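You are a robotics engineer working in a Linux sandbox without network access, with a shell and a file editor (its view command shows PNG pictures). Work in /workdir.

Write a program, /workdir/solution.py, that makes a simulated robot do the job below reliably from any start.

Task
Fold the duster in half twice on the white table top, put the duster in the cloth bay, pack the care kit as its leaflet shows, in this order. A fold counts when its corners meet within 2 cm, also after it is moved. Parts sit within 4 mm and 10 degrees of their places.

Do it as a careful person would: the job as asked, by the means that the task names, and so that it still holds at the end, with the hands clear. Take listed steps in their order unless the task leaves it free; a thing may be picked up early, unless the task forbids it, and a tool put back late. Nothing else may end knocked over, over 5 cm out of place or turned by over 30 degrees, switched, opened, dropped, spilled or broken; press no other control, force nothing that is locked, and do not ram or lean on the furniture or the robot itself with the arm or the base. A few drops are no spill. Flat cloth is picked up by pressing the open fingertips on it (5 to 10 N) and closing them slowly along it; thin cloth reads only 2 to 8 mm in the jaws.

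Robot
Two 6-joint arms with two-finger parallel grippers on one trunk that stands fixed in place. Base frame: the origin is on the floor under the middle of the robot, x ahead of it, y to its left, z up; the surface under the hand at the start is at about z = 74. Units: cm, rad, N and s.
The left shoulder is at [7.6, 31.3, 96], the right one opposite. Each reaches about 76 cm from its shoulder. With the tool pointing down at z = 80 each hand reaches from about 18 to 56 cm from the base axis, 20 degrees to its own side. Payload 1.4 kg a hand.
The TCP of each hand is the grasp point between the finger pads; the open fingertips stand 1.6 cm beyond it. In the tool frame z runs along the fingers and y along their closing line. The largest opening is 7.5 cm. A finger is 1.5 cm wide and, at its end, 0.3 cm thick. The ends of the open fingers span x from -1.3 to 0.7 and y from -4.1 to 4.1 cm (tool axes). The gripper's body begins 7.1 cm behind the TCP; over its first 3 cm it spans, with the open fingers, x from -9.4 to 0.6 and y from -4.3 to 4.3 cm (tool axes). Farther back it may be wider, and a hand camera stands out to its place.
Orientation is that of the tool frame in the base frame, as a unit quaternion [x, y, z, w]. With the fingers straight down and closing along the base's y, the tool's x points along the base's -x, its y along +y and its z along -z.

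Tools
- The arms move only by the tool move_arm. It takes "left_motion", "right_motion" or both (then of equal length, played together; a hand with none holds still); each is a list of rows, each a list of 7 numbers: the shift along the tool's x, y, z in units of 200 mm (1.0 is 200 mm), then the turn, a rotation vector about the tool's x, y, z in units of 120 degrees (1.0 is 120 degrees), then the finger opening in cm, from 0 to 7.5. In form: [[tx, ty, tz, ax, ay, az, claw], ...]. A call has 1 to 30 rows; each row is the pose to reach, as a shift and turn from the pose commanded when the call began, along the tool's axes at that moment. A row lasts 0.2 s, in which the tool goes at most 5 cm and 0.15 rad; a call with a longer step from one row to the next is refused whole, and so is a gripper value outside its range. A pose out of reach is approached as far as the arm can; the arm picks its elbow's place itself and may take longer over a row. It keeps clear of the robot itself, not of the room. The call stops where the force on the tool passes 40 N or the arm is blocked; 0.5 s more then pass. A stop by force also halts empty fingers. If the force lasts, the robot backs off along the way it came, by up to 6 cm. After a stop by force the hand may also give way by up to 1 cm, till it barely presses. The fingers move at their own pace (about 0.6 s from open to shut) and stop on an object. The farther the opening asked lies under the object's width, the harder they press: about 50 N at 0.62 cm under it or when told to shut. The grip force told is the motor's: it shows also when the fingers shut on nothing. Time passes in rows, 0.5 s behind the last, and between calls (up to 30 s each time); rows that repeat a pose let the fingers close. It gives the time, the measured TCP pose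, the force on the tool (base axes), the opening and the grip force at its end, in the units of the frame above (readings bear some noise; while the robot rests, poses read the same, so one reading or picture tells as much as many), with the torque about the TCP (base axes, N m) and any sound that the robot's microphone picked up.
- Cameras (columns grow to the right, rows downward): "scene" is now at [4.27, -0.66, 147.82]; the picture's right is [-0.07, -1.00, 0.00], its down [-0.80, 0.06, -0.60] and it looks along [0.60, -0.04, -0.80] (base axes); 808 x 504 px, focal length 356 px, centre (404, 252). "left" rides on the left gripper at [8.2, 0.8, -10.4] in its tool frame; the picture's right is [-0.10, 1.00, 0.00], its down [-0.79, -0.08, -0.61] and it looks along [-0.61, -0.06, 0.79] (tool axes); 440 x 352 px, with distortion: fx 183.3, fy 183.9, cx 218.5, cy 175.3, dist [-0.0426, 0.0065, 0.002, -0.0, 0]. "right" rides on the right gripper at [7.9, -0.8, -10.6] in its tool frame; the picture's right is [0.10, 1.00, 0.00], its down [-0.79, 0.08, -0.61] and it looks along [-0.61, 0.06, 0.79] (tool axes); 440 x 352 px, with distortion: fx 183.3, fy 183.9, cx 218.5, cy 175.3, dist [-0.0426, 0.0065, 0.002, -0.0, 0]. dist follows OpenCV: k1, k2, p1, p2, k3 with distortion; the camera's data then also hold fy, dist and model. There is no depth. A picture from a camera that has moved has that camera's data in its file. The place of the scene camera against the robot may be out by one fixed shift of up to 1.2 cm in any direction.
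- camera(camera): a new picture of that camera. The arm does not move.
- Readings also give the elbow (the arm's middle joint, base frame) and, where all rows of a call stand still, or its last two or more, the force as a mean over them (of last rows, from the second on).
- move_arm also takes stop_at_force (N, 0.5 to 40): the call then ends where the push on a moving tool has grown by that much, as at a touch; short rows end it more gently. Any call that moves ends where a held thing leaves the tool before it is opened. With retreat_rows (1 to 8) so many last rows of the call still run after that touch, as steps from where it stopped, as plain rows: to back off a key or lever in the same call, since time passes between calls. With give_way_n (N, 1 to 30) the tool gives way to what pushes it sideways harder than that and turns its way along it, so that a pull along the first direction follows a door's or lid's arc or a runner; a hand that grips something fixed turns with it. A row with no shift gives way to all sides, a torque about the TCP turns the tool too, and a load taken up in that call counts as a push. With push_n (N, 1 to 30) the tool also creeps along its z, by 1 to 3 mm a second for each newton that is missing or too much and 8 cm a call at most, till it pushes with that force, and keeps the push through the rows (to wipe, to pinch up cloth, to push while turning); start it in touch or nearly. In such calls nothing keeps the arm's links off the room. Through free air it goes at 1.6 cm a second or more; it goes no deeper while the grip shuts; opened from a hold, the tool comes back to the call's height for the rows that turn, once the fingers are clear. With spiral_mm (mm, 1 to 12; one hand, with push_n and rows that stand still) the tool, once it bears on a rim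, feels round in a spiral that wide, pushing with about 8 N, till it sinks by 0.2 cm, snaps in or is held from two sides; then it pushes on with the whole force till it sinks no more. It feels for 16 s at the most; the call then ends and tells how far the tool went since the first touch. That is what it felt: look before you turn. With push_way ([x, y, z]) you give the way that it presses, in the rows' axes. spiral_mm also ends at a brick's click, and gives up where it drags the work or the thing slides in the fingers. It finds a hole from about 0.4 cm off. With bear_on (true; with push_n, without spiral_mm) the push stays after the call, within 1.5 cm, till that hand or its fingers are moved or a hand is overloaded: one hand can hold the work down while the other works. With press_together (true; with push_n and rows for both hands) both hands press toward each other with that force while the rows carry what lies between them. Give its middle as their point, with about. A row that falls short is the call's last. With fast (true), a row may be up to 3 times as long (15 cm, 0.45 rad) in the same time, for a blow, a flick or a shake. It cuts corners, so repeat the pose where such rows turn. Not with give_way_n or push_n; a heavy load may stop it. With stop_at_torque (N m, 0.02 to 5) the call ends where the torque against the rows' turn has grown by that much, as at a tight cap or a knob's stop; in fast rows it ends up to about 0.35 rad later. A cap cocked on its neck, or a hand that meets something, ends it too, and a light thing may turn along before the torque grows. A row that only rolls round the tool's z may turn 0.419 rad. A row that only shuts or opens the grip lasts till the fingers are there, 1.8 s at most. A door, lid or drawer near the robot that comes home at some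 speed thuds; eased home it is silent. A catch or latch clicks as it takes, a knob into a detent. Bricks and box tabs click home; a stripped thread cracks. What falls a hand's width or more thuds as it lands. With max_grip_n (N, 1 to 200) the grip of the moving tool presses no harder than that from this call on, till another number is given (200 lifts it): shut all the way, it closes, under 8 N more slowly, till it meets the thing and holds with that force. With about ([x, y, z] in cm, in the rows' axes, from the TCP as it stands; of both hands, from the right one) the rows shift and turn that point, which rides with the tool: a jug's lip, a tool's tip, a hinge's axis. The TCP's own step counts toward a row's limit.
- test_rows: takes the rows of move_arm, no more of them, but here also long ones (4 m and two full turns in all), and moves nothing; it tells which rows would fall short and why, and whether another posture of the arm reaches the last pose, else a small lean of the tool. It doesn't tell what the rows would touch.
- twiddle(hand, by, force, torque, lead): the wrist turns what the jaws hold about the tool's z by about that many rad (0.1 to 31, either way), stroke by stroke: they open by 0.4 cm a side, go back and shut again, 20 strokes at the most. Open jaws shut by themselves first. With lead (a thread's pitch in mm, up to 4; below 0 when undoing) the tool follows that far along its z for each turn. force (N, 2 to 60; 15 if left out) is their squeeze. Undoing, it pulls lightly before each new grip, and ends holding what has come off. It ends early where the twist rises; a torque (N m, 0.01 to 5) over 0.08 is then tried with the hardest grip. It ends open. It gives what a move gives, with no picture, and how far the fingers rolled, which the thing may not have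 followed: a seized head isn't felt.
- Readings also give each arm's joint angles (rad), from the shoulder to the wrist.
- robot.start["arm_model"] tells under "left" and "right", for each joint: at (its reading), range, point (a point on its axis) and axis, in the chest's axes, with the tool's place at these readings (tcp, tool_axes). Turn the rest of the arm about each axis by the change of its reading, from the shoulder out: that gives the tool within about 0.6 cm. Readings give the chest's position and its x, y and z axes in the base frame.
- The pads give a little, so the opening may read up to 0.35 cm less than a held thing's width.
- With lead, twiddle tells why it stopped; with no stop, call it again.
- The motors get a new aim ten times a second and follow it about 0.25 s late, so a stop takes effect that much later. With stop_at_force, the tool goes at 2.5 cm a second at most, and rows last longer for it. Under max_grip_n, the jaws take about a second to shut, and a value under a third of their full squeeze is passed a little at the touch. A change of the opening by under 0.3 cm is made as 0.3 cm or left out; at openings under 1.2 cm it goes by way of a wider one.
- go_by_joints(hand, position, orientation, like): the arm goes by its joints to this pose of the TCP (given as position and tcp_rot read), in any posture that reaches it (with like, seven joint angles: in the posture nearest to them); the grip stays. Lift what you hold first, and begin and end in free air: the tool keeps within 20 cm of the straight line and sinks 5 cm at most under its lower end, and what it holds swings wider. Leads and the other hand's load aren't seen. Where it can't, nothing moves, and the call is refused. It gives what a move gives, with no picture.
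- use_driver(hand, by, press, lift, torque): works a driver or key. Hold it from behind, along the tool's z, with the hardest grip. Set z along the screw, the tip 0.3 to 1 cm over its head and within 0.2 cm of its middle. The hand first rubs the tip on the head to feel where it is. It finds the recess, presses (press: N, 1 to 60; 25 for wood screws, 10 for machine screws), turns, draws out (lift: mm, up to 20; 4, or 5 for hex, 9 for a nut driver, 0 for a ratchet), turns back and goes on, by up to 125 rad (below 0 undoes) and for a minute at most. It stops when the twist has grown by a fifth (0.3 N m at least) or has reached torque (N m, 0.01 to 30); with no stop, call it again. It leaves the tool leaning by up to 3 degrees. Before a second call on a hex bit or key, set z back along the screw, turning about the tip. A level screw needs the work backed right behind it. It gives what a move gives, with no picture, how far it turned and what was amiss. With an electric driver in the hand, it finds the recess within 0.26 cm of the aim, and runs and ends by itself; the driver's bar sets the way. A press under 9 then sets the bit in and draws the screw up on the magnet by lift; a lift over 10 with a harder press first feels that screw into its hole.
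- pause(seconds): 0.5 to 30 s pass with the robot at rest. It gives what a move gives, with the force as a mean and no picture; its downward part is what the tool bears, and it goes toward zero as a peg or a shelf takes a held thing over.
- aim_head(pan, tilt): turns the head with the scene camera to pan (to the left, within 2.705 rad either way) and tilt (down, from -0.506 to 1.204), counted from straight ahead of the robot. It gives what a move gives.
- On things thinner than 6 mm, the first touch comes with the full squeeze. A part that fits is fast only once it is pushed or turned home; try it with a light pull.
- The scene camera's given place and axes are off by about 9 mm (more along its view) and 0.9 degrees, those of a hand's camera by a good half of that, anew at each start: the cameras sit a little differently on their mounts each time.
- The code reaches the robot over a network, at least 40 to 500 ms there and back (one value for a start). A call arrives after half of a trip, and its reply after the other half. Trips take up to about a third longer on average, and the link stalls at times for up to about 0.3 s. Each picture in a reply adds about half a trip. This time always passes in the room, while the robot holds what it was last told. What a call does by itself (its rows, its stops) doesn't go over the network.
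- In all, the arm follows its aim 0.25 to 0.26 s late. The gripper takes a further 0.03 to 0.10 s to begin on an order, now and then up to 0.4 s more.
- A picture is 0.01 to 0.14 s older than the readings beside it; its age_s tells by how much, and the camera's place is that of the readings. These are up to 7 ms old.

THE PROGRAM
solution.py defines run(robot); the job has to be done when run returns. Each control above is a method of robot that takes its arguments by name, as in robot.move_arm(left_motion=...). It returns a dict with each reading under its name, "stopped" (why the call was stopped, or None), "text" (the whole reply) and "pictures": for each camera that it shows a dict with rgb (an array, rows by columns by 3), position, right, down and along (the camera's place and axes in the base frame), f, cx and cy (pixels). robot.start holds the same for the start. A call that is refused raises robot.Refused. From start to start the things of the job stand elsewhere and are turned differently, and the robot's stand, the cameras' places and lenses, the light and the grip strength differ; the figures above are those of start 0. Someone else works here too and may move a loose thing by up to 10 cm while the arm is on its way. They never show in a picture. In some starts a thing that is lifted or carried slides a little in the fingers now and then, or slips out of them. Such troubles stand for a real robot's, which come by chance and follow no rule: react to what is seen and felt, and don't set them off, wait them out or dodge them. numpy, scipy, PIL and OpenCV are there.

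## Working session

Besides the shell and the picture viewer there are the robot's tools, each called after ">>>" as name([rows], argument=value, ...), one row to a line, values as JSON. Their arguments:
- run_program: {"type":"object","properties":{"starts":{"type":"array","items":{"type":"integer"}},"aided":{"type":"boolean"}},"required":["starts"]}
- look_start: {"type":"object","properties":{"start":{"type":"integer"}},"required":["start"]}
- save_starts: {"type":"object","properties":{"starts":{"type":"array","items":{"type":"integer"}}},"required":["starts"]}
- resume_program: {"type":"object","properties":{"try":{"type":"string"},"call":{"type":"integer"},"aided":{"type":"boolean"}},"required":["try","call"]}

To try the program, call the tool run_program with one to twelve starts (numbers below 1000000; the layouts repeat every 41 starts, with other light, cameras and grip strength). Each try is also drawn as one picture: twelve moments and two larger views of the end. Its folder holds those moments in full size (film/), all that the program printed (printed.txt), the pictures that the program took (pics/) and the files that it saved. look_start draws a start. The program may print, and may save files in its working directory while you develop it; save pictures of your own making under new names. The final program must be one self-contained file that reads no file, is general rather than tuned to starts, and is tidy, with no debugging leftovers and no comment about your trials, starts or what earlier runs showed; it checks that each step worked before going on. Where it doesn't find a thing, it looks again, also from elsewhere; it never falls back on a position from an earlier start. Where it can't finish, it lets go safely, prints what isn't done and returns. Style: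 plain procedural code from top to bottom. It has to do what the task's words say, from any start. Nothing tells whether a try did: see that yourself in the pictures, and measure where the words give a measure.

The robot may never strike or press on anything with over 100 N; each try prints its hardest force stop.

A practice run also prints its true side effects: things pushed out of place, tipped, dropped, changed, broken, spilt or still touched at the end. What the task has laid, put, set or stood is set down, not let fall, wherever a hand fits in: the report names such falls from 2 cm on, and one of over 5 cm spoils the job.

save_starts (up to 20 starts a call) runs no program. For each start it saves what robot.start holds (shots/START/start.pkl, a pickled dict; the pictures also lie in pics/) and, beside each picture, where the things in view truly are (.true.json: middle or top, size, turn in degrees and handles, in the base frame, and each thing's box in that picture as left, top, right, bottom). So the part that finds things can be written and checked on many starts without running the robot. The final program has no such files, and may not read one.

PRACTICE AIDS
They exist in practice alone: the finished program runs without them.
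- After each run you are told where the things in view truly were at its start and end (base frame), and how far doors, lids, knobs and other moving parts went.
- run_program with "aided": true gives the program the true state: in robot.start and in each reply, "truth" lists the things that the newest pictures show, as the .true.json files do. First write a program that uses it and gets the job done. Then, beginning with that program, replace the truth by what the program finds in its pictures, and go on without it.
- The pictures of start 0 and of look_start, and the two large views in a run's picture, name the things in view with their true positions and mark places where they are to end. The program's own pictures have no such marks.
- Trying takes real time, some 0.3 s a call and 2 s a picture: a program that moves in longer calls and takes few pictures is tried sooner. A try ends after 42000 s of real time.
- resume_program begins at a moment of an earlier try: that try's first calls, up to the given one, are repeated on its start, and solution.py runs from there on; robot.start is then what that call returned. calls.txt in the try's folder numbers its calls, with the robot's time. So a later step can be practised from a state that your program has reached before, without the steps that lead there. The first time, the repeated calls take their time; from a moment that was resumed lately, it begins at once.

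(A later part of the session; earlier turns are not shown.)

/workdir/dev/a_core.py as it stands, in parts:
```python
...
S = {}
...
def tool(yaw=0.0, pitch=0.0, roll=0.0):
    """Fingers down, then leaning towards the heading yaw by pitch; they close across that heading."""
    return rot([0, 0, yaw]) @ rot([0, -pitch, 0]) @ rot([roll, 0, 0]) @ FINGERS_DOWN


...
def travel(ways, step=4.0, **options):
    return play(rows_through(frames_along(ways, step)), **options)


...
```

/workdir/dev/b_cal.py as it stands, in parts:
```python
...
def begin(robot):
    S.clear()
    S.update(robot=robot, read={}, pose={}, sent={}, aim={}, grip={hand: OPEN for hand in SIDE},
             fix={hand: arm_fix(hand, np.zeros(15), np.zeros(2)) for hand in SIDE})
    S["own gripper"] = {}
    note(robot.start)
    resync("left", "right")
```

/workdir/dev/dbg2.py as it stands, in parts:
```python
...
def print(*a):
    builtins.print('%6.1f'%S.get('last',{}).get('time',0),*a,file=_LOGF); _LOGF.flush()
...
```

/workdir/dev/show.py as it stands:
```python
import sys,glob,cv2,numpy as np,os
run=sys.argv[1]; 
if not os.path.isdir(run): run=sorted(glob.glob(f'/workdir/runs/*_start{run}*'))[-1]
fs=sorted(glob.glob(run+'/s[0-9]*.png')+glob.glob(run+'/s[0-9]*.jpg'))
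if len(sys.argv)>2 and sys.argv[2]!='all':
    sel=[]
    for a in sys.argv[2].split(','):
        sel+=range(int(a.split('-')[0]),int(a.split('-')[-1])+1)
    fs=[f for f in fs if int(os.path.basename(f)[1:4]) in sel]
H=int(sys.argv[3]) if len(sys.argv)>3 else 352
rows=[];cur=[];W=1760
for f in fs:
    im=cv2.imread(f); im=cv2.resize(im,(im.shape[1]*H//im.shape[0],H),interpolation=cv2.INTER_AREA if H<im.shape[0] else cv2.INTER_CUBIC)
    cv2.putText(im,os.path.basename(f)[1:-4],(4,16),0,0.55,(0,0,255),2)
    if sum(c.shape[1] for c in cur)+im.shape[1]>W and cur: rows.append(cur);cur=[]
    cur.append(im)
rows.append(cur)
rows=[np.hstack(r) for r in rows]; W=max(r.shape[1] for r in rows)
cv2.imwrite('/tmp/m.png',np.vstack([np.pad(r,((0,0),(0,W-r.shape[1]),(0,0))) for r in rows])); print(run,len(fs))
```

```bash
cd /workdir; for s in 7 25 3 6; do echo == $s; grep -E "pocket out|shift caddy|pushed| caddy 0|PLAY|search.* [1357] |FAILED|insert|leans \[\]|entered.*\] (0\.[89]|[1-9])" runs/022_start$s/log.txt | cut -c1-170; done
```

```text
== 7
  39.1 caddy 0.8756355643241803 [ 33.01 -39.45  74.  ] table [46.09 -6.85] {'black': -9.15, 'brown': -5.45, 'yellow': 5.45, 'white': 9.15}
  39.1 pocket out of reach cork [-0.7  0. ]
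  39.1 pocket out of reach brown [0.8 0. ]
  39.1 pocket out of reach yellow [2.3 0. ]
  39.1 pocket out of reach yellow [ 2.3 -2.5]
  39.1 pocket out of reach yellow [ 2.3 -5. ]
  39.1 pocket out of reach yellow [ 2.3 -7.5]
  39.1 pocket out of reach yellow [  2.3 -10. ]
  39.1 shift caddy 3 -12.5
  67.8 pushed right p [ 33.93 -38.    77.5 ] aim [ 33.01 -39.6   77.12] F [0.7, 6.2, 7.0] T [-0.05, 0.28, -0.21] gap 7.49 0.2 None
  77.7 caddy 0.8626891850036131 [ 32.94 -50.72  74.  ] -2.617993168830865 {'name': 'care kit caddy', 'centre': [32.9, -50.7, 75.7], 'size': [22.0, 34.7, 3.4], 'yaw': -93.
  86.0 pushed right p [ 33.72 -38.68  77.25] aim [ 33.45 -39.61  77.12] F [1.0, 4.7, 4.8] T [-0.12, 0.24, -0.25] gap 7.49 0.1 None
  91.4 caddy 0.7928176959222634 [ 32.79 -50.97  74.  ] -3.1324327238375336 {'name': 'care kit caddy', 'centre': [32.9, -51.1, 75.7], 'size': [22.0, 34.7, 3.4], 'yaw': -93
  98.8 pushed right p [ 33.64 -38.88  77.19] aim [ 33.45 -39.61  77.12] F [0.4, 5.0, 3.9] T [-0.13, 0.27, -0.2] gap 7.49 0.0 None
 104.2 caddy 0.7906762857882987 [ 32.8  -51.19  74.  ] -3.259777185547938 {'name': 'care kit caddy', 'centre': [32.9, -51.3, 75.7], 'size': [22.0, 34.7, 3.4], 'yaw': -93.
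 111.0 pushed right p [ 49.83 -51.68  77.26] aim [ 51.52 -51.57  77.12] F [-4.6, -0.5, 2.4] T [0.12, -0.05, 0.18] gap 7.49 0.1 None
 119.9 caddy 0.8691081555093952 [ 34.45 -51.32  74.  ] -3.7269080655781996 {'name': 'care kit caddy', 'centre': [34.5, -51.3, 75.7], 'size': [22.0, 34.7, 3.4], 'yaw': -94
 143.0 insert pot pitch 0 cost 0.52 [27.6   1.47 76.9 ] -63.72690806558189
 156.8    PLAY stopped in row 13 (right hand): the held thing left the tool; the commanded pose is now the measured one []
 160.0 search pot 1 0.65 0.65 [ 28.03 -23.25  76.9 ]
 160.0 insert pot pitch 0 cost 0.51 [ 28.03 -23.25  76.9 ] -63.72690806558189
 192.1    PLAY None ["left hand out of reach, approached as far as the arm can: row 1 (row 1: the arm would meet the robot's body; short by 1.1 cm and 0.0 rad)"]
 192.9    PLAY None ["left hand out of reach, approached as far as the arm can: row 1 (row 1: the arm would meet the robot's body; short by 2.4 cm and 0.0 rad)"]
 193.7    PLAY None ["left hand out of reach, approached as far as the arm can: row 1 (row 1: the arm would meet the robot's body; short by 3.9 cm and 0.0 rad)"]
 193.7 search tin 1 0.81 0.81 [23.77 35.58 76.3 ]
 194.8    PLAY None ["left hand out of reach, approached as far as the arm can: row 1 (row 1: the arm would meet the robot's body; short by 4.1 cm and 0.0 rad)"]
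 220.2 insert tin pitch 0 cost 0.93 [28.12  3.38 76.3 ] -48.726908065581625
 240.9 search tin 1 0.77 0.77 [28.19  3.32 76.3 ]
 240.9 insert tin pitch 0 cost 0.94 [28.19  3.32 76.3 ] -48.726908065581625
 262.3 search tin 1 0.76 0.76 [28.19  3.32 76.3 ]
 262.3 insert tin pitch 0 cost 0.94 [28.19  3.32 76.3 ] -48.726908065581625
 283.0 search tin 1 0.77 0.77 [28.18  3.32 76.3 ]
 283.0 insert tin pitch 0 cost 0.94 [28.18  3.32 76.3 ] -48.726908065581625
 303.6 search tin 1 0.77 0.77 [28.19  3.31 76.3 ]
 303.6 insert tin pitch 0 cost 0.94 [28.19  3.31 76.3 ] -48.726908065581625
 324.6 search tin 1 0.76 0.76 [28.18  3.31 76.3 ]
 324.6 insert tin pitch 0 cost 0.94 [28.18  3.31 76.3 ] -48.726908065581625
 345.8 search tin 1 0.77 0.77 [28.19  3.32 76.3 ]
 345.8 FAILED the part 'tin' is not in its pocket
== 25
  47.6 caddy 0.8126547067176649 [ 34.67 -44.48  74.  ] table [ 47.38 -11.76] {'black': -9.15, 'brown': -5.45, 'yellow': 5.45, 'white': 9.15}
  47.6 pocket out of reach cork [-0.7  0. ]
  47.6 pocket out of reach yellow [0.8 0. ]
  47.6 pocket out of reach yellow [2.3 0. ]
  47.6 pocket out of reach yellow [ 2.3 -2.5]
  47.6 pocket out of reach yellow [ 2.3 -5. ]
  47.6 shift caddy 3 -7.5
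  87.4 pushed right p [ 35.31 -38.06  77.38] aim [ 34.68 -39.63  77.12] F [-0.5, 3.9, 5.0] T [-0.03, 0.12, -0.1] gap 7.49 0.1 None
  98.6 caddy 0.7891032334062976 [ 34.76 -50.41  74.  ] -1.2260501560437378 {'name': 'care kit caddy', 'centre': [33.2, -50.4, 75.7], 'size': [22.0, 34.7, 3.4], 'yaw': -91
 108.0 pushed right p [ 35.12 -38.44  77.19] aim [ 34.99 -39.63  77.12] F [0.0, 6.2, 4.9] T [-0.16, 0.25, -0.25] gap 7.5 0.0 None
 113.9 caddy 0.7503188206089083 [ 34.7 -50.6  74. ] -1.517479847977514 {'name': 'care kit caddy', 'centre': [33.3, -50.7, 75.7], 'size': [22.0, 34.7, 3.4], 'yaw': -91.0, 
 122.3 pushed right p [ 35.16 -38.78  77.2 ] aim [ 34.99 -39.63  77.12] F [0.1, 4.4, 3.4] T [-0.09, 0.12, -0.14] gap 7.5 0.1 None
 133.7 caddy 0.7688876590305331 [ 34.79 -51.03  74.  ] -1.4855517908462792 {'name': 'care kit caddy', 'centre': [33.3, -51.1, 75.7], 'size': [22.0, 34.7, 3.4], 'yaw': -92
 141.3 pushed right p [ 51.72 -51.71  77.18] aim [ 53.39 -51.51  77.12] F [-5.4, 1.1, 3.6] T [0.06, -0.09, 0.04] gap 7.5 0.1 None
 151.9 caddy 0.8129211751180516 [ 36.09 -51.06  74.  ] -1.9801890930530763 {'name': 'care kit caddy', 'centre': [34.6, -51.1, 75.7], 'size': [22.0, 34.7, 3.4], 'yaw': -92
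 151.9 insert pot pitch 10 cost 0.87 [46.56  0.44 76.9 ] -46.98019313030603
 213.2 insert tin pitch 0 cost 0.95 [28.95 -1.29 76.3 ] -46.980189093054136
 277.2 insert bottle pitch 0 cost 0.08 [28.64 -1.25 79.6 ] -46.980189093054136
 338.4 insert cork pitch 0 cost 0.57 [28.92 -1.56 77.75] -91.98018909305094
 377.4 insert black pitch 20 cost 0.89 [39.26 13.77 77.  ] -91.98019627679547
 412.0 entered [1 1] 1.78 right p [ 20.87 -59.91  82.39] aim [ 21.16 -59.91  80.55] F [-0.9, 4.9, 16.5] T [0.04, -0.03, -0.03] gap 1.81 58.4 None
 421.0 entered [-1 -1] 1.79 right p [ 21.03 -60.11  82.52] aim [ 20.88 -59.89  80.73] F [-0.6, 2.6, 11.8] T [-0.04, 0.09, 0.0] gap 1.81 59.3 None
 462.5 insert brown pitch 5 cost 0.58 [28.74 -3.41 77.  ] -91.98019081983018
 499.4 insert yellow pitch 5 cost 1.35 [32.43  7.77 77.  ] -91.98019081983018
 531.9 entered [ 1 -1] 1.94 right p [ 21.75 -45.06  83.05] aim [ 21.46 -45.05  81.09] F [-1.7, -1.2, 22.1] T [-0.29, -0.12, -0.05] gap 1.81 58.9 None
 546.7 insert white pitch 15 cost 1.76 [28.81 16.67 77.  ] -1.9801924807940017
 581.4 entered [1 1] 1.75 right p [ 20.86 -41.91  82.93] aim [ 20.61 -41.75  80.97] F [-4.4, 3.9, 29.5] T [-0.09, -0.26, 0.01] gap 1.81 59.1 None
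 592.8 entered [1 1] 2.08 right p [ 21.61 -41.95  83.22] aim [ 21.29 -41.61  80.98] F [-0.3, 2.0, 27.5] T [-0.1, -0.22, 0.01] gap 1.81 59.0 None
 600.1 entered [1 1] 1.08 right p [ 21.64 -41.78  82.25] aim [ 21.7  -41.82  81.12] F [0.1, 1.7, 11.8] T [0.0, -0.12, -0.08] gap 1.79 59.1 None
 607.3 entered [1 1] 1.13 right p [ 21.67 -41.72  82.24] aim [ 21.78 -41.79  81.06] F [0.7, 1.0, 13.5] T [0.0, -0.19, 0.0] gap 1.79 59.1 None
 614.7 entered [1 1] 1.09 right p [ 21.65 -41.73  82.25] aim [ 21.72 -41.78  81.1 ] F [-0.2, 0.8, 14.3] T [-0.05, -0.21, -0.16] gap 1.79 58.7 None
 622.0 entered [1 1] 1.13 right p [ 21.68 -41.71  82.24] aim [ 21.72 -41.73  81.05] F [0.9, 1.0, 16.2] T [0.11, -0.11, -0.08] gap 1.79 59.2 None
 638.8 search white 3 0.50 0.50 [ 17.81 -51.32  77.  ]
 638.8 insert white pitch 0 cost 2.33 [ 17.81 -51.32  77.  ] -91.98018909305094
 658.1 search white 3 0.38 0.41 [ 80.41 -17.36  77.  ]
 659.8 FAILED no hand can get at the part 'white'
== 3
  41.0 caddy 0.8410865354926959 [ 38.47 -44.27  74.  ] table [ 51.34 -11.56] {'black': -9.15, 'brown': -5.45, 'yellow': 5.45, 'white': 9.15}
  41.0 pocket out of reach yellow [-0.7  0. ]
  41.0 shift caddy 1.5 0
  57.6 pushed right p [ 54.31 -44.33  77.06] aim [ 55.57 -44.27  77.12] F [-5.4, 1.1, 1.9] T [0.05, -0.11, 0.13] gap 7.51 0.0 None
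  62.5 caddy 0.8694887820539119 [ 38.71 -44.11  74.  ] -0.218863826132101 {'name': 'care kit caddy', 'centre': [38.4, -44.5, 75.7], 'size': [22.0, 34.7, 3.4], 'yaw': -90.
  75.8    PLAY None ["left hand out of reach, approached as far as the arm can: row 2 (row 2: the arm would meet the robot's body; short by 2.4 cm and 0.0 rad)"]
  76.7    PLAY None ["left hand out of reach, approached as far as the arm can: row 1 (row 1: the arm would meet the robot's body; short by 3.0 cm and 0.0 rad)"]
  96.4 insert pot pitch 0 cost 0.53 [29.11 -8.79 76.9 ] -45.00841921165089
 147.3 insert tin pitch 0 cost 1.34 [38.77  9.2  76.3 ] -45.00841921165089
 202.0 insert bottle pitch 0 cost 0.11 [28.96 -9.09 79.6 ] -45.00841921165089
 254.7 insert cork pitch 10 cost 0.56 [39.09  9.07 77.75] -90.00841844061074
 312.4 insert black pitch 0 cost 0.23 [28.94 -9.12 77.  ] -90.0084192116507
 368.2 insert brown pitch 5 cost 0.53 [29.03 -8.85 77.  ] -90.0084188290816
 397.3 insert yellow pitch 5 cost 1.39 [29.36  3.5  77.  ] -90.0084188290816
 432.8 FAILED no hand can get at the part 'white'
== 6
  45.7 caddy 0.8838223683589493 [ 38.24 -34.2   74.  ] table [51.27 -1.73] {'black': -9.15, 'brown': -5.45, 'yellow': 5.45, 'white': 9.15}
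  45.7 shift caddy 0 0
  85.2 insert pot pitch 0 cost 0.51 [ 28.57 -15.38  76.9 ] -29.81580856530811
 139.8 insert tin pitch 0 cost 0.95 [ 28.6  -15.21  76.3 ] -14.815808565304133
 162.2 entered [1 1] 1.61 right p [ 29.67 -34.3   81.71] aim [ 29.62 -34.2   80.17] F [-1.1, -1.1, 12.9] T [0.02, -0.35, -0.07] gap 5.71 56.0 None
 203.3 insert bottle pitch 0 cost 0.20 [ 28.83 -15.09  79.6 ] -44.815808565308565
 243.0    PLAY stopped in row 5 (left hand): the held thing left the tool; the commanded pose is now the measured one []
 245.8 search cork 1 0.53 0.53 [30.   40.37 77.75]
 265.1 search cork 1 0.53 0.53 [30.01 40.36 77.75]
 283.6 search cork 1 0.53 0.53 [29.62 39.88 77.75]
 302.5 search cork 1 0.53 0.53 [30.02 40.39 77.75]
 319.4 search cork 1 0.53 0.53 [30.06 40.42 77.75]
 336.5 search cork 1 0.53 0.53 [30.   40.36 77.75]
 355.9 search cork 1 0.52 0.52 [29.99 40.36 77.75]
 372.8 search cork 1 0.53 0.53 [30.01 40.36 77.75]
 372.8 FAILED the part 'cork' is not in its pocket
```

```bash
cd /workdir; sed -n '/220.2 insert tin/,/240.9 insert/p' runs/022_start7/log.txt | cut -c1-200; echo; sed -n '/546.7 insert white/,/600.1 entered/p' runs/022_start25/log.txt | cut -c1-220; echo; tail -n 12 runs/022_start3/log.txt | cut -c1-200; ls runs/022_start25 | grep white | tr '\n' ' '; ls runs/022_start7 | grep tin | head -5| tr '\n' ' '
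```

```text
 220.2 insert tin pitch 0 cost 0.93 [28.12  3.38 76.3 ] -48.726908065581625
 233.1 gripped right p [40.07 -4.64 75.55] aim [27.95  3.13 78.65] F [-3.6, -3.8, 21.3] T [-0.03, 0.0, 0.03] gap 0.2 60.0 None
 240.9 search tin 1 0.77 0.77 [28.19  3.32 76.3 ]
 240.9 insert tin pitch 0 cost 0.94 [28.19  3.32 76.3 ] -48.726908065581625

 546.7 insert white pitch 15 cost 1.76 [28.81 16.67 77.  ] -1.9801924807940017
 555.2 look white 0.58 [-0.56 -0.2  -0.  ] [27.2, 16.6, 77.0]
 559.2 look white 0.66 [-0.09 -0.06 -0.  ] [27.2, 16.6, 77.0]
 563.6 gripped right p [27.81 16.5  80.08] aim [27.54 16.5  79.88] F [1.0, 1.4, 0.9] T [-0.03, 0.0, -0.01] gap 1.82 58.6 None
 563.6 in hand 0.50 [ 0.5  -0.    3.06] [-0.28  0.02  0.08] [-0.   -0.23  0.05]
 570.1 leans [(-0.40531225096503976, 0, array([1, 1]))]
 570.1 in hand 0.15 [0.22 0.02 3.14] [0. 0. 0.] [0. 0. 0.]
 570.1 servo white [ 0.97  0.59 -1.75] [-7.79  8.87  0.13] caddy [ 0.21 -0.33 -0.75] err [ 0.56 -0.07 -0.81] [34.6, -51.1, 75.7]
 573.0 in hand 0.19 [0.22 0.02 3.14] [0. 0. 0.] [0. 0. 0.]
 573.0 servo white [-0.18 -0.06 -0.02] [-0.04  0.09 -0.19] caddy [ 0.13 -0.18 -0.4 ] err [ 0.46  0.06 -0.47] [34.6, -51.1, 75.7]
 574.5 in hand 0.20 [0.22 0.02 3.14] [0. 0. 0.] [0. 0. 0.]
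 574.5 servo white [-0.21 -0.1   0.01] [0.17 0.13 0.19] caddy [ 0.06 -0.26 -0.4 ] err [ 0.41  0.03 -0.49] [34.6, -51.1, 75.7]
 576.0 in hand 0.19 [0.22 0.02 3.14] [0. 0. 0.] [0. 0. 0.]
 576.0 servo white [-0.2  -0.08  0.02] [0.01 0.33 0.18] caddy [ 0.02 -0.28 -0.44] err [ 0.39  0.04 -0.52] [34.6, -51.1, 75.7]
 581.4 entered [1 1] 1.75 right p [ 20.86 -41.91  82.93] aim [ 20.61 -41.75  80.97] F [-4.4, 3.9, 29.5] T [-0.09, -0.26, 0.01] gap 1.81 59.1 None
 582.6 in hand 0.18 [0.22 0.02 3.14] [0.16 0.   0.01] [-0.   -3.44  0.  ]
 582.6 servo white [ 1.59  0.55 -0.79] [-8.7  11.98  0.43] caddy [ 0.19 -0.11 -0.59] err [ 0.72  0.09 -0.67] [34.6, -51.1, 75.7]
 584.4 in hand 0.39 [0.38 0.02 3.15] [-0.49  0.02 -0.5 ] [ 0.   -8.22  0.06]
 584.4 servo white [-0.35 -0.13 -0.7 ] [-0.03  8.12 -1.35] caddy [ 0.08 -0.16 -0.44] err [ 0.14 -0.04 -1.11] [34.6, -51.1, 75.7]
 586.1 in hand 0.63 [-0.11  0.04  2.64] [ 0.52 -0.01  0.39] [-0.    1.56 -0.1 ]
 586.1 servo white [-0.24  0.18  0.01] [ 0.08 -0.06 -0.18] caddy [-0.03 -0.22 -0.44] err [ 0.5   0.02 -0.69] [34.6, -51.1, 75.7]
 587.6 in hand 0.77 [0.42 0.03 3.03] [0. 0. 0.] [0. 0. 0.]
 587.6 servo white [-0.16  0.17  0.03] [ 0.1  -0.03 -0.3 ] caddy [ 0.01 -0.19 -0.43] err [ 0.55 -0.01 -0.69] [34.6, -51.1, 75.7]
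 592.8 entered [1 1] 2.08 right p [ 21.61 -41.95  83.22] aim [ 21.29 -41.61  80.98] F [-0.3, 2.0, 27.5] T [-0.1, -0.22, 0.01] gap 1.81 59.0 None
 594.0 in hand 0.17 [0.42 0.03 3.03] [0. 0. 0.] [0. 0. 0.]
 594.0 servo white [ 0.85  0.44 -1.2 ] [-7.84  7.46  0.1 ] caddy [ 0.06 -0.24 -0.45] err [ 0.64 -0.03 -0.64] [34.6, -51.1, 75.7]
 595.8 in hand 0.74 [0.42 0.03 3.03] [0. 0. 0.] [0. 0. 0.]
 595.8 servo white [-0.01  0.05  0.03] [-0.35  1.35 -0.19] caddy [ 0.02 -0.24 -0.41] err [ 0.52 -0.04 -0.7 ] [34.6, -51.1, 75.7]
 600.1 entered [1 1] 1.08 right p [ 21.64 -41.78  82.25] aim [ 21.7  -41.82  81.12] F [0.1, 1.7, 11.8] T [0.0, -0.12, -0.08] gap 1.79 59.1 None

 412.7 gripped right p [29.77  2.56 79.73] aim [29.79  2.58 79.8 ] F [0.5, 0.3, -0.5] T [-0.02, 0.02, 0.02] gap 1.81 51.7 None
 412.7 in hand 0.56 [-0.09  0.    2.74] [0. 0. 0.] [0. 0. 0.]
 422.1 leans [(-0.6504087185658378, 0, array([-1, -1])), (-0.3387974147201738, 1, array([ 1, -1]))]
 422.1 in hand 0.61 [-0.09  0.    2.74] [0. 0. 0.] [0. 0. 0.]
 422.1 servo yellow [-0.25  0.46 -1.3 ] [-8.11 -8.05 -0.1 ] caddy [ 0.29 -0.17 -0.12] err [ 0.03 -0.08 -0.14] [38.4, -44.5, 75.7]
 423.8 in hand 0.67 [-0.09  0.    2.74] [0. 0. 0.] [0. 0. 0.]
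 423.8 servo yellow [ 0.09 -0.03  0.09] [-1.05 -0.29  0.19] caddy [ 0.38 -0.11 -0.06] err [ 0.01 -0.04 -0.03] [38.4, -44.5, 75.7]
 427.8 entered [-1 -1] -0.02 right p [ 23.91 -38.55  81.16] aim [ 23.97 -38.63  81.13] F [-1.0, 0.0, 0.7] T [-0.03, 0.03, 0.01] gap 1.81 52.4 None
 429.2 home 0.05 right p [ 23.89 -38.51  80.19] aim [ 23.97 -38.63  79.63] F [-0.5, 0.2, 6.5] T [-0.25, 0.05, -0.05] gap 1.81 51.6 None
 431.7 packed yellow
 432.8 FAILED no hand can get at the part 'white'
 436.1 snap 45 scene  ([[35.3, -12.5, 74.1], [38.0, -22.5, 74.1], [36.0, -12.8, 78.1], [43.4, -1.0, 74.1]], 0.23, 80.3)
s056_white_look.png s057_white_look.png s058_white_servo.png s059_white_servo.png s060_white_servo.png s061_white_servo.png s062_white_servo.png s063_white_servo.png s064_white_servo.png s065_white_servo.png s066_white_servo.png s067_white_servo.png s068_white_servo.png s069_white_servo.png s070_white_servo.png s071_white_servo.png s072_white_servo.png s073_white_servo.png s074_white_look.png s010_tin_look.png s011_tin_look.png s012_tin_look.png s013_tin_look.png s014_tin_look.png 
```

```bash
cd /workdir; python dev/show.py runs/022_start25 56,57,58,61,62,66 352; cp /tmp/m.png /tmp/m1.png; sed -n '/193.7 search tin/,/220.2 insert/p' runs/022_start7/log.txt | cut -c1-200; grep -n "" runs/022_start7/calls.txt | awk -F' ' '$0 ~ /2(2[0-9]|3[0-4])\.[0-9]/' | cut -c1-260 | tail -8; grep -E "shift|insert" runs/022_start3/log.txt | cut -c1-120
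```

```text
runs/022_start25 6
 193.7 search tin 1 0.81 0.81 [23.77 35.58 76.3 ]
 194.8    PLAY None ["left hand out of reach, approached as far as the arm can: row 1 (row 1: the arm would meet the robot's body; short by 4.1 cm and 0.0 rad)"]
 194.8 shift left tin pitch 0 cost 0.85 [23.77 35.58 76.3 ] [27.59  3.65 76.3 ]
 199.6 look tin 0.81 [-0.07  0.2  -0.  ] [23.9, 35.4, 76.3]
 202.3 look tin 0.79 [-0.04  0.04 -0.  ] [23.9, 35.4, 76.3]
 206.5 gripped left p [23.46 35.74 78.64] aim [23.13 36.06 78.79] F [-0.5, -0.2, -0.1] T [0.01, 0.03, -0.01] gap 5.74 60.2 None
 206.5 in hand 0.78 [-0.23  0.    2.32] [0. 0. 0.] [0. 0. 0.]
 210.9 in hand 0.78 [-0.23  0.    2.32] [0. 0. 0.] [0. 0. 0.]
 212.6 stood left p [27.98  3.57 78.59] aim [27.44  3.83 78.32] F [0.6, -0.1, 1.5] T [-0.02, 0.06, 0.01] gap 5.74 59.5 None
 220.2 insert tin pitch 0 cost 0.93 [28.12  3.38 76.3 ] -48.726908065581625
285:285 228.0 s move_arm
286:286 228.1 s camera
287:287 228.9 s move_arm
288:288 229.9 s move_arm
289:289 230.0 s camera
290:290 230.9 s move_arm
291:291 233.1 s move_arm
292:292 234.7 s move_arm
  41.0 shift caddy 1.5 0
  64.0 shift left pot pitch 0 cost 0.91 [21.67 34.   76.9 ] [28.84 -9.06 76.9 ]
  96.4 insert pot pitch 0 cost 0.53 [29.11 -8.79 76.9 ] -45.00841921165089
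 125.0 shift left tin pitch 20 cost 1.70 [58.79 15.15 76.3 ] [38.84  8.94 76.3 ]
 147.3 insert tin pitch 0 cost 1.34 [38.77  9.2  76.3 ] -45.00841921165089
 177.0 shift left bottle pitch 0 cost 1.07 [43.87 22.59 79.6 ] [28.84 -9.06 79.6 ]
 202.0 insert bottle pitch 0 cost 0.11 [28.96 -9.09 79.6 ] -45.00841921165089
 229.0 shift left cork pitch 0 cost 1.22 [27.93 26.08 77.75] [38.84  8.94 77.75]
 254.7 insert cork pitch 10 cost 0.56 [39.09  9.07 77.75] -90.00841844061074
 287.1 shift left black pitch 30 cost 1.35 [63.06 26.73 77.  ] [28.84 -9.06 77.  ]
 312.4 insert black pitch 0 cost 0.23 [28.94 -9.12 77.  ] -90.0084192116507
 341.6 shift left brown pitch 48 cost 1.54 [72.08 27.06 77.  ] [28.84 -9.06 77.  ]
 368.2 insert brown pitch 5 cost 0.53 [29.03 -8.85 77.  ] -90.0084188290816
 397.3 insert yellow pitch 5 cost 1.39 [29.36  3.5  77.  ] -90.0084188290816
```

View /tmp/m1.png

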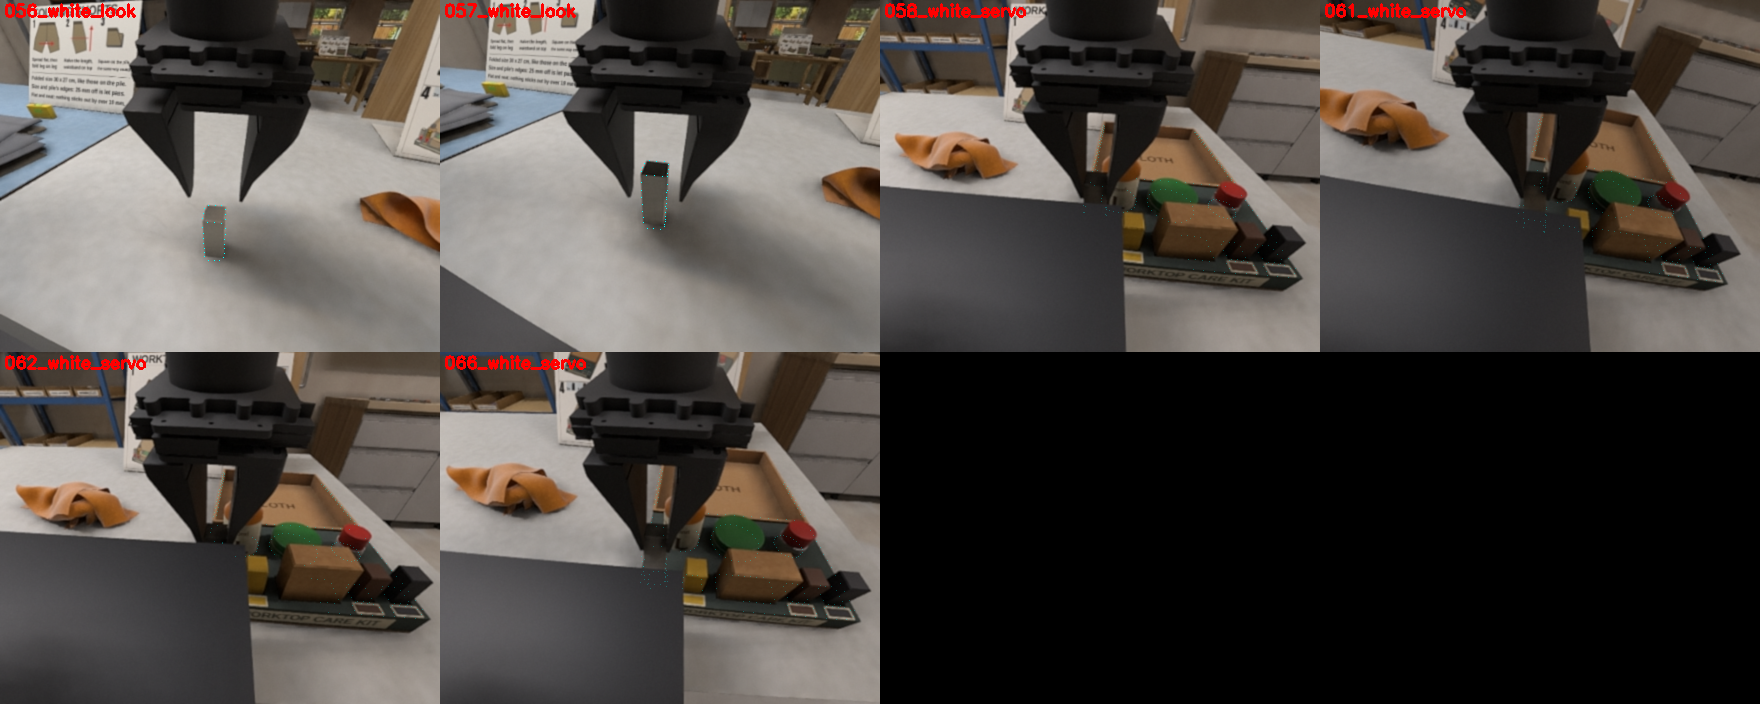

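```bash
cd /workdir; grep -E "search" runs/022_start3/log.txt | cut -c1-120; ls runs/022_start3/pics/*scene.png | tr '\n' ' '; grep -h -E "look (tin|cork|bottle|black|brown)" runs/022_start3/log.txt | cut -c1-100 | head -30;  ls runs/022_start3/film | tr '\n' ' '
```

```text
  41.0 search pot 9 0.82 0.82 [21.67 34.   76.9 ]
  41.0 search tin 9 0.73 0.73 [58.79 15.15 76.3 ]
  41.0 search bottle 9 0.69 0.69 [43.87 22.59 79.6 ]
  41.0 search cork 9 0.80 0.80 [27.93 26.08 77.75]
  41.0 search black 9 0.71 0.71 [63.06 26.73 77.  ]
  41.0 search brown 9 0.62 0.62 [72.08 27.06 77.  ]
  41.0 search yellow 9 0.67 0.67 [29.36  3.5  77.  ]
  41.0 search white 9 0.36 0.51 [ 59.62 -50.98  74.95]
runs/022_start3/pics/000_scene.png runs/022_start3/pics/003_scene.png runs/022_start3/pics/042_scene.png runs/022_start3/pics/066_scene.png runs/022_start3/pics/398_scene.png  129.3 look tin 0.74 [ 0.08  0.14 -0.  ] [58.4, 14.6, 76.3]
 131.5 look tin 0.71 [ 0.2  -0.04 -0.  ] [58.4, 14.6, 76.3]
 152.0 look tin 0.83 [-0.38 -0.07 -0.  ] [38.3, 8.7, 76.3]
 155.0 look tin 0.80 [-0.    0.07 -0.  ] [38.3, 8.7, 76.3]
 181.4 look bottle 0.70 [-0.05  0.13 -0.  ] [43.5, 22.1, 79.6]
 184.1 look bottle 0.71 [ 0.03  0.02 -0.  ] [43.5, 22.1, 79.6]
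 206.4 look bottle 0.70 [-0.32 -0.4  -0.  ] [28.4, -9.7, 79.6]
 209.9 look bottle 0.76 [-0.05 -0.05 -0.  ] [28.4, -9.7, 79.6]
 235.2 look cork 0.76 [-0.16  0.14 -0.  ] [27.5, 25.6, 77.7]
 238.4 look cork 0.67 [-0.3  -0.02 -0.  ] [27.5, 25.6, 77.7]
 260.0 look cork 0.75 [-0.44  0.24 -0.  ] [38.4, 8.8, 77.7]
 263.5 look cork 0.76 [-0.02 -0.09 -0.  ] [38.4, 8.8, 77.7]
 291.8 look black 0.77 [ 0.16  0.05 -0.  ] [62.8, 26.2, 77.0]
 295.2 look black 0.79 [-0.1   0.41 -0.  ] [62.8, 26.2, 77.0]
 318.6 look black 0.81 [-0.65  0.05 -0.  ] [28.0, -9.5, 77.0]
 321.7 look black 0.79 [-0.05 -0.04 -0.  ] [28.0, -9.5, 77.0]
 346.3 look brown 0.78 [ 0.5  -0.02 -0.  ] [71.5, 26.5, 77.0]
 349.7 look brown 0.69 [ 0.11 -0.03  0.  ] [71.5, 26.5, 77.0]
 375.1 look brown 0.78 [-0.49  0.45 -0.  ] [28.2, -8.7, 77.0]
 378.1 look brown 0.73 [-0.05  0.03 -0.  ] [28.2, -8.7, 77.0]
00_0s.png 01_24s.png 02_54s.png 03_74s.png 04_103s.png 05_129s.png 06_155s.png 07_193s.png 08_243s.png 09_312s.png 10_388s.png 11_436s.png 
```

View /workdir/runs/022_start3/film.png

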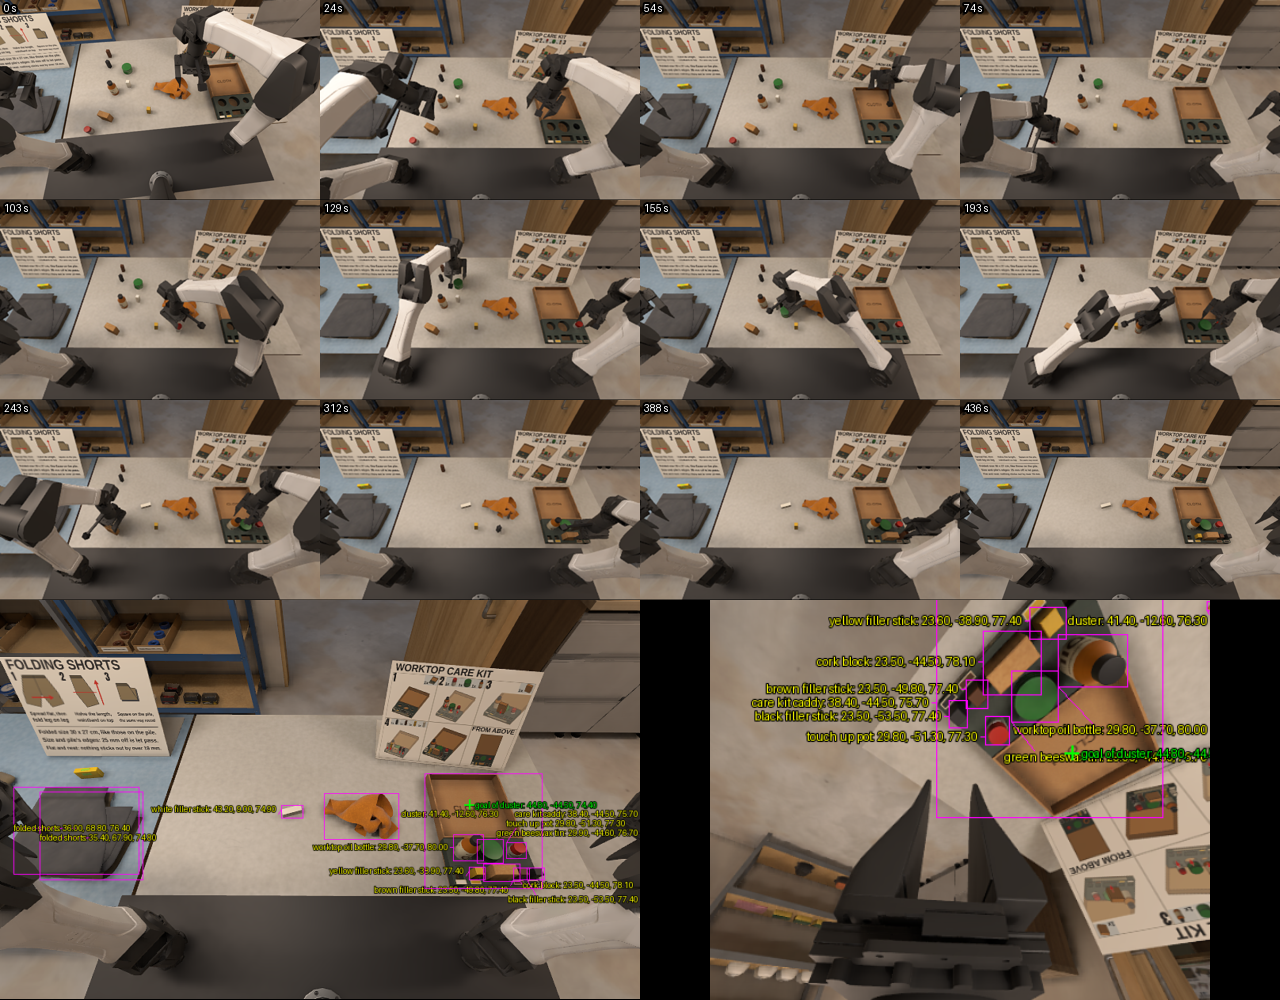

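```bash
cd /workdir; awk '$2>183 && $2<201' runs/022_start7/calls.txt | cut -c1-100 | tr '\n' ';'; sed -n '/ 1[0-9][0-9]\.[0-9] /p' runs/022_start7/log.txt | grep -E "shift|stood|packed|PLAY" | cut -c1-150; ls runs/022_start7/; ls runs/022_start7/ | wc -l
```

```text
224 183.1 s move_arm;225 184.1 s move_arm;226 185.1 s move_arm;227 185.2 s test_rows;228 185.3 s test_rows;229 185.4 s test_rows;230 185.5 s test_rows;231 185.6 s test_rows;232 189.9 s move_arm;233 190.0 s camera;234 191.3 s move_arm;235 192.1 s move_arm;236 192.9 s move_arm;237 193.7 s move_arm;238 193.8 s camera;239 194.8 s move_arm;240 194.8 s test_rows;241 195.0 s test_rows;242 195.1 s test_rows;243 195.2 s test_rows;244 195.3 s test_rows;245 195.4 s test_rows;246 195.6 s test_rows;247 195.7 s test_rows;248 195.8 s test_rows;249 199.6 s move_arm;250 199.7 s camera;251 200.6 s move_arm; 121.5 shift left pot pitch 0 cost 0.83 [40.27 30.47 76.9 ] [27.59  1.65 76.9 ]
 135.4 stood left p [27.38  1.78 79.06] aim [27.36  1.95 78.79] F [-0.4, 0.0, 2.0] T [0.01, -0.01, 0.0] gap 3.07 60.0 None
 156.8    PLAY stopped in row 13 (right hand): the held thing left the tool; the commanded pose is now the measured one []
 184.1 packed pot
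 185.1 shift left tin pitch 40 cost 2.04 [23.92 35.28 76.87] [ 27.59 -20.35  76.3 ]
 192.1    PLAY None ["left hand out of reach, approached as far as the arm can: row 1 (row 1: the arm would meet the robot's body; short by 1.1 cm and
 192.9    PLAY None ["left hand out of reach, approached as far as the arm can: row 1 (row 1: the arm would meet the robot's body; short by 2.4 cm and
 193.7    PLAY None ["left hand out of reach, approached as far as the arm can: row 1 (row 1: the arm would meet the robot's body; short by 3.9 cm and
 194.8    PLAY None ["left hand out of reach, approached as far as the arm can: row 1 (row 1: the arm would meet the robot's body; short by 4.1 cm and
 194.8 shift left tin pitch 0 cost 0.85 [23.77 35.58 76.3 ] [27.59  3.65 76.3 ]
calls.txt
film
film.png
log.txt
pics
printed.txt
s001_pot_look.png
s002_pot_look.png
s003_pot_look.png
s004_pot_look.png
s005_pot_look.png
s006_pot_look.png
s007_pot_servo.png
s008_pot_servo.png
s009_pot_servo.png
s010_tin_look.png
s011_tin_look.png
s012_tin_look.png
s013_tin_look.png
s014_tin_look.png
s015_tin_look.png
s016_tin_look.png
s017_tin_look.png
s018_tin_look.png
s019_tin_look.png
s020_tin_look.png
s021_tin_look.png
s022_tin_look.png
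s023_scene.png
solution.py
state_survey.pkl
31
```

```bash
cd /workdir/dev; cat > e11.py <<'E'

def run(robot):
    begin(robot)
    travel({'right': [(np.array([27., -30, 90]), tool())], 'left': [(np.array([35., 30, 95]), tool())]})
    def go(tag, r, l=None):
        kw = dict(right_motion=[[x / 20, y / 20, z / 20, 0, 0, 0, 7.5] for x, y, z in r])
        if l: kw['left_motion'] = [[x / 20, y / 20, z / 20, 0, 0, 0, 7.5] for x, y, z in l]
        a = robot.move_arm(**kw); S['last'] = a
        print(tag, a['right_position'], a['left_position'], a['stopped'], [t for t in a['text'].split('\n') if 'reach' in t])
    go('still', [(0, 0, 0)])
    go('into column and back', [(2, 0, 0), (4, 0, 0), (6, 0, 0), (8, 0, 0), (5, 0, 0), (2, 0, 0), (-1, 0, 0)], [(0, k, 0) for k in range(1, 8)])
    go('still', [(0, 0, 0)], [(0, 0, 0)])
    go('out 4', [(-2, 0, 0), (-4, 0, 0)], [(0, 1, 0), (0, 2, 0)])
    go('out 4', [(-2, 0, 0), (-4, 0, 0)])
    go('far and back', [(-4 * k, 0, 0) for k in (1, 2, 3, 4, 5, 6, 7, 8, 7, 6, 5, 4)], [(0, -k, 0) for k in range(1, 13)])
    go('still', [(0, 0, 0)], [(0, 0, 0)])
    go('far', [(-4 * k, 0, 0) for k in (1, 2, 3, 4, 5)])
    go('back 8', [(4, 0, 0), (8, 0, 0)])
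E
cat a_core.py b_cal.py c_see.py d_parts.py dbg2.py e11.py > ../solution.py
```

```text
(no output)
```

>>> run_program(starts=[18], aided=true)

```text
start 18: the program ran to its end; ended at 12 s after 10 calls; force stops 0; side effects: none; picture: runs/023_start18/film.png
truly, at the start (base frame, cm): duster middle [52.9, -1.7, 75.9], its own corners [[47.8, -1.3, 74.1], [49.8, -13.3, 74.1], [47.7, -2.7, 77.8], [57.2, 10.9, 74.1]], 24% lying open; white table top top [66.0, -2.0, 74.0], turned -90.0 degrees; cloth bay top [59.5, -34.5, 74.4], turned -90.0 degrees; worktop oil bottle middle [62.3, 35.2, 79.6], turned -18.0 degrees; green beeswax tin middle [54.7, 47.6, 76.3], turned 117.0 degrees; touch up pot middle [51.6, 31.0, 76.9], turned 11.0 degrees; cork block middle [47.0, 11.4, 77.7], turned 31.0 degrees; brown filler stick middle [35.4, 23.2, 77.0], turned 173.0 degrees; white filler stick middle [41.9, 48.9, 77.0], turned 143.0 degrees; black filler stick middle [41.9, 19.4, 77.0], turned -96.0 degrees; yellow filler stick middle [56.0, 25.9, 77.0], turned 152.0 degrees; care kit caddy middle [53.1, -34.5, 75.7], turned -90.0 degrees
truly, at the end (base frame, cm): duster middle [52.9, -1.7, 75.9], its own corners [[47.8, -1.3, 74.1], [49.8, -13.3, 74.1], [47.7, -2.7, 77.8], [57.2, 10.9, 74.1]], 24% lying open; white table top top [66.0, -2.0, 74.0], turned -90.0 degrees; cloth bay top [59.5, -34.5, 74.4], turned -90.0 degrees; worktop oil bottle middle [62.3, 35.2, 79.6], turned -18.0 degrees; green beeswax tin middle [54.7, 47.6, 76.3], turned 117.0 degrees; touch up pot middle [51.6, 31.0, 76.9], turned 11.0 degrees; cork block middle [47.0, 11.4, 77.7], turned 31.0 degrees; brown filler stick middle [35.4, 23.2, 77.0], turned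 173.0 degrees; white filler stick middle [41.9, 48.9, 77.0], turned 143.0 degrees; black filler stick middle [41.9, 19.4, 77.0], turned -96.0 degrees; yellow filler stick middle [56.0, 25.9, 77.0], turned 152.0 degrees; care kit caddy middle [53.1, -34.5, 75.7], turned -90.0 degrees; care kit leaflet middle [85.7, -28.8, 87.3], turned -83.0 degrees
```

```bash
cd /workdir; cut -c1-330 runs/023_start18/log.txt
```

```text
   2.9 still [26.91, -29.82, 90.08] [35.11, 29.86, 95.03] None []
   4.4 into column and back [21.51, -30.01, 90.11] [34.96, 33.87, 94.97] None ["right hand out of reach, approached as far as the arm can: row 4 (row 4: the arm would meet the robot's body; short by 2.4 cm and 0.0 rad)"]
   5.3 still [21.5, -30.03, 90.11] [34.96, 33.87, 94.98] None []
   6.3 out 4 [25.03, -30.01, 90.06] [34.97, 35.83, 95.1] None []
   7.4 out 4 [29.14, -30.03, 90.07] [34.98, 35.88, 95.09] None []
   9.3 far and back [51.4, -29.74, 90.06] [35.03, 30.06, 94.89] None ['right hand out of reach, approached as far as the arm can: row 6 (row 6: joint 4 at its end (1 is at the shoulder); short by 2.0 cm and 0.0 rad)']
  10.2 still [51.41, -29.74, 90.07] [35.03, 30.05, 94.89] None []
  11.1 far [51.58, -29.62, 90.06] [35.03, 30.05, 94.89] None ['right hand out of reach, approached as far as the arm can: row 1 (row 1: joint 4 at its end (1 is at the shoulder); short by 3.9 cm and 0.0 rad)']
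  12.2 back 8 [43.63, -29.84, 89.82] [35.03, 30.04, 94.89] None []
```

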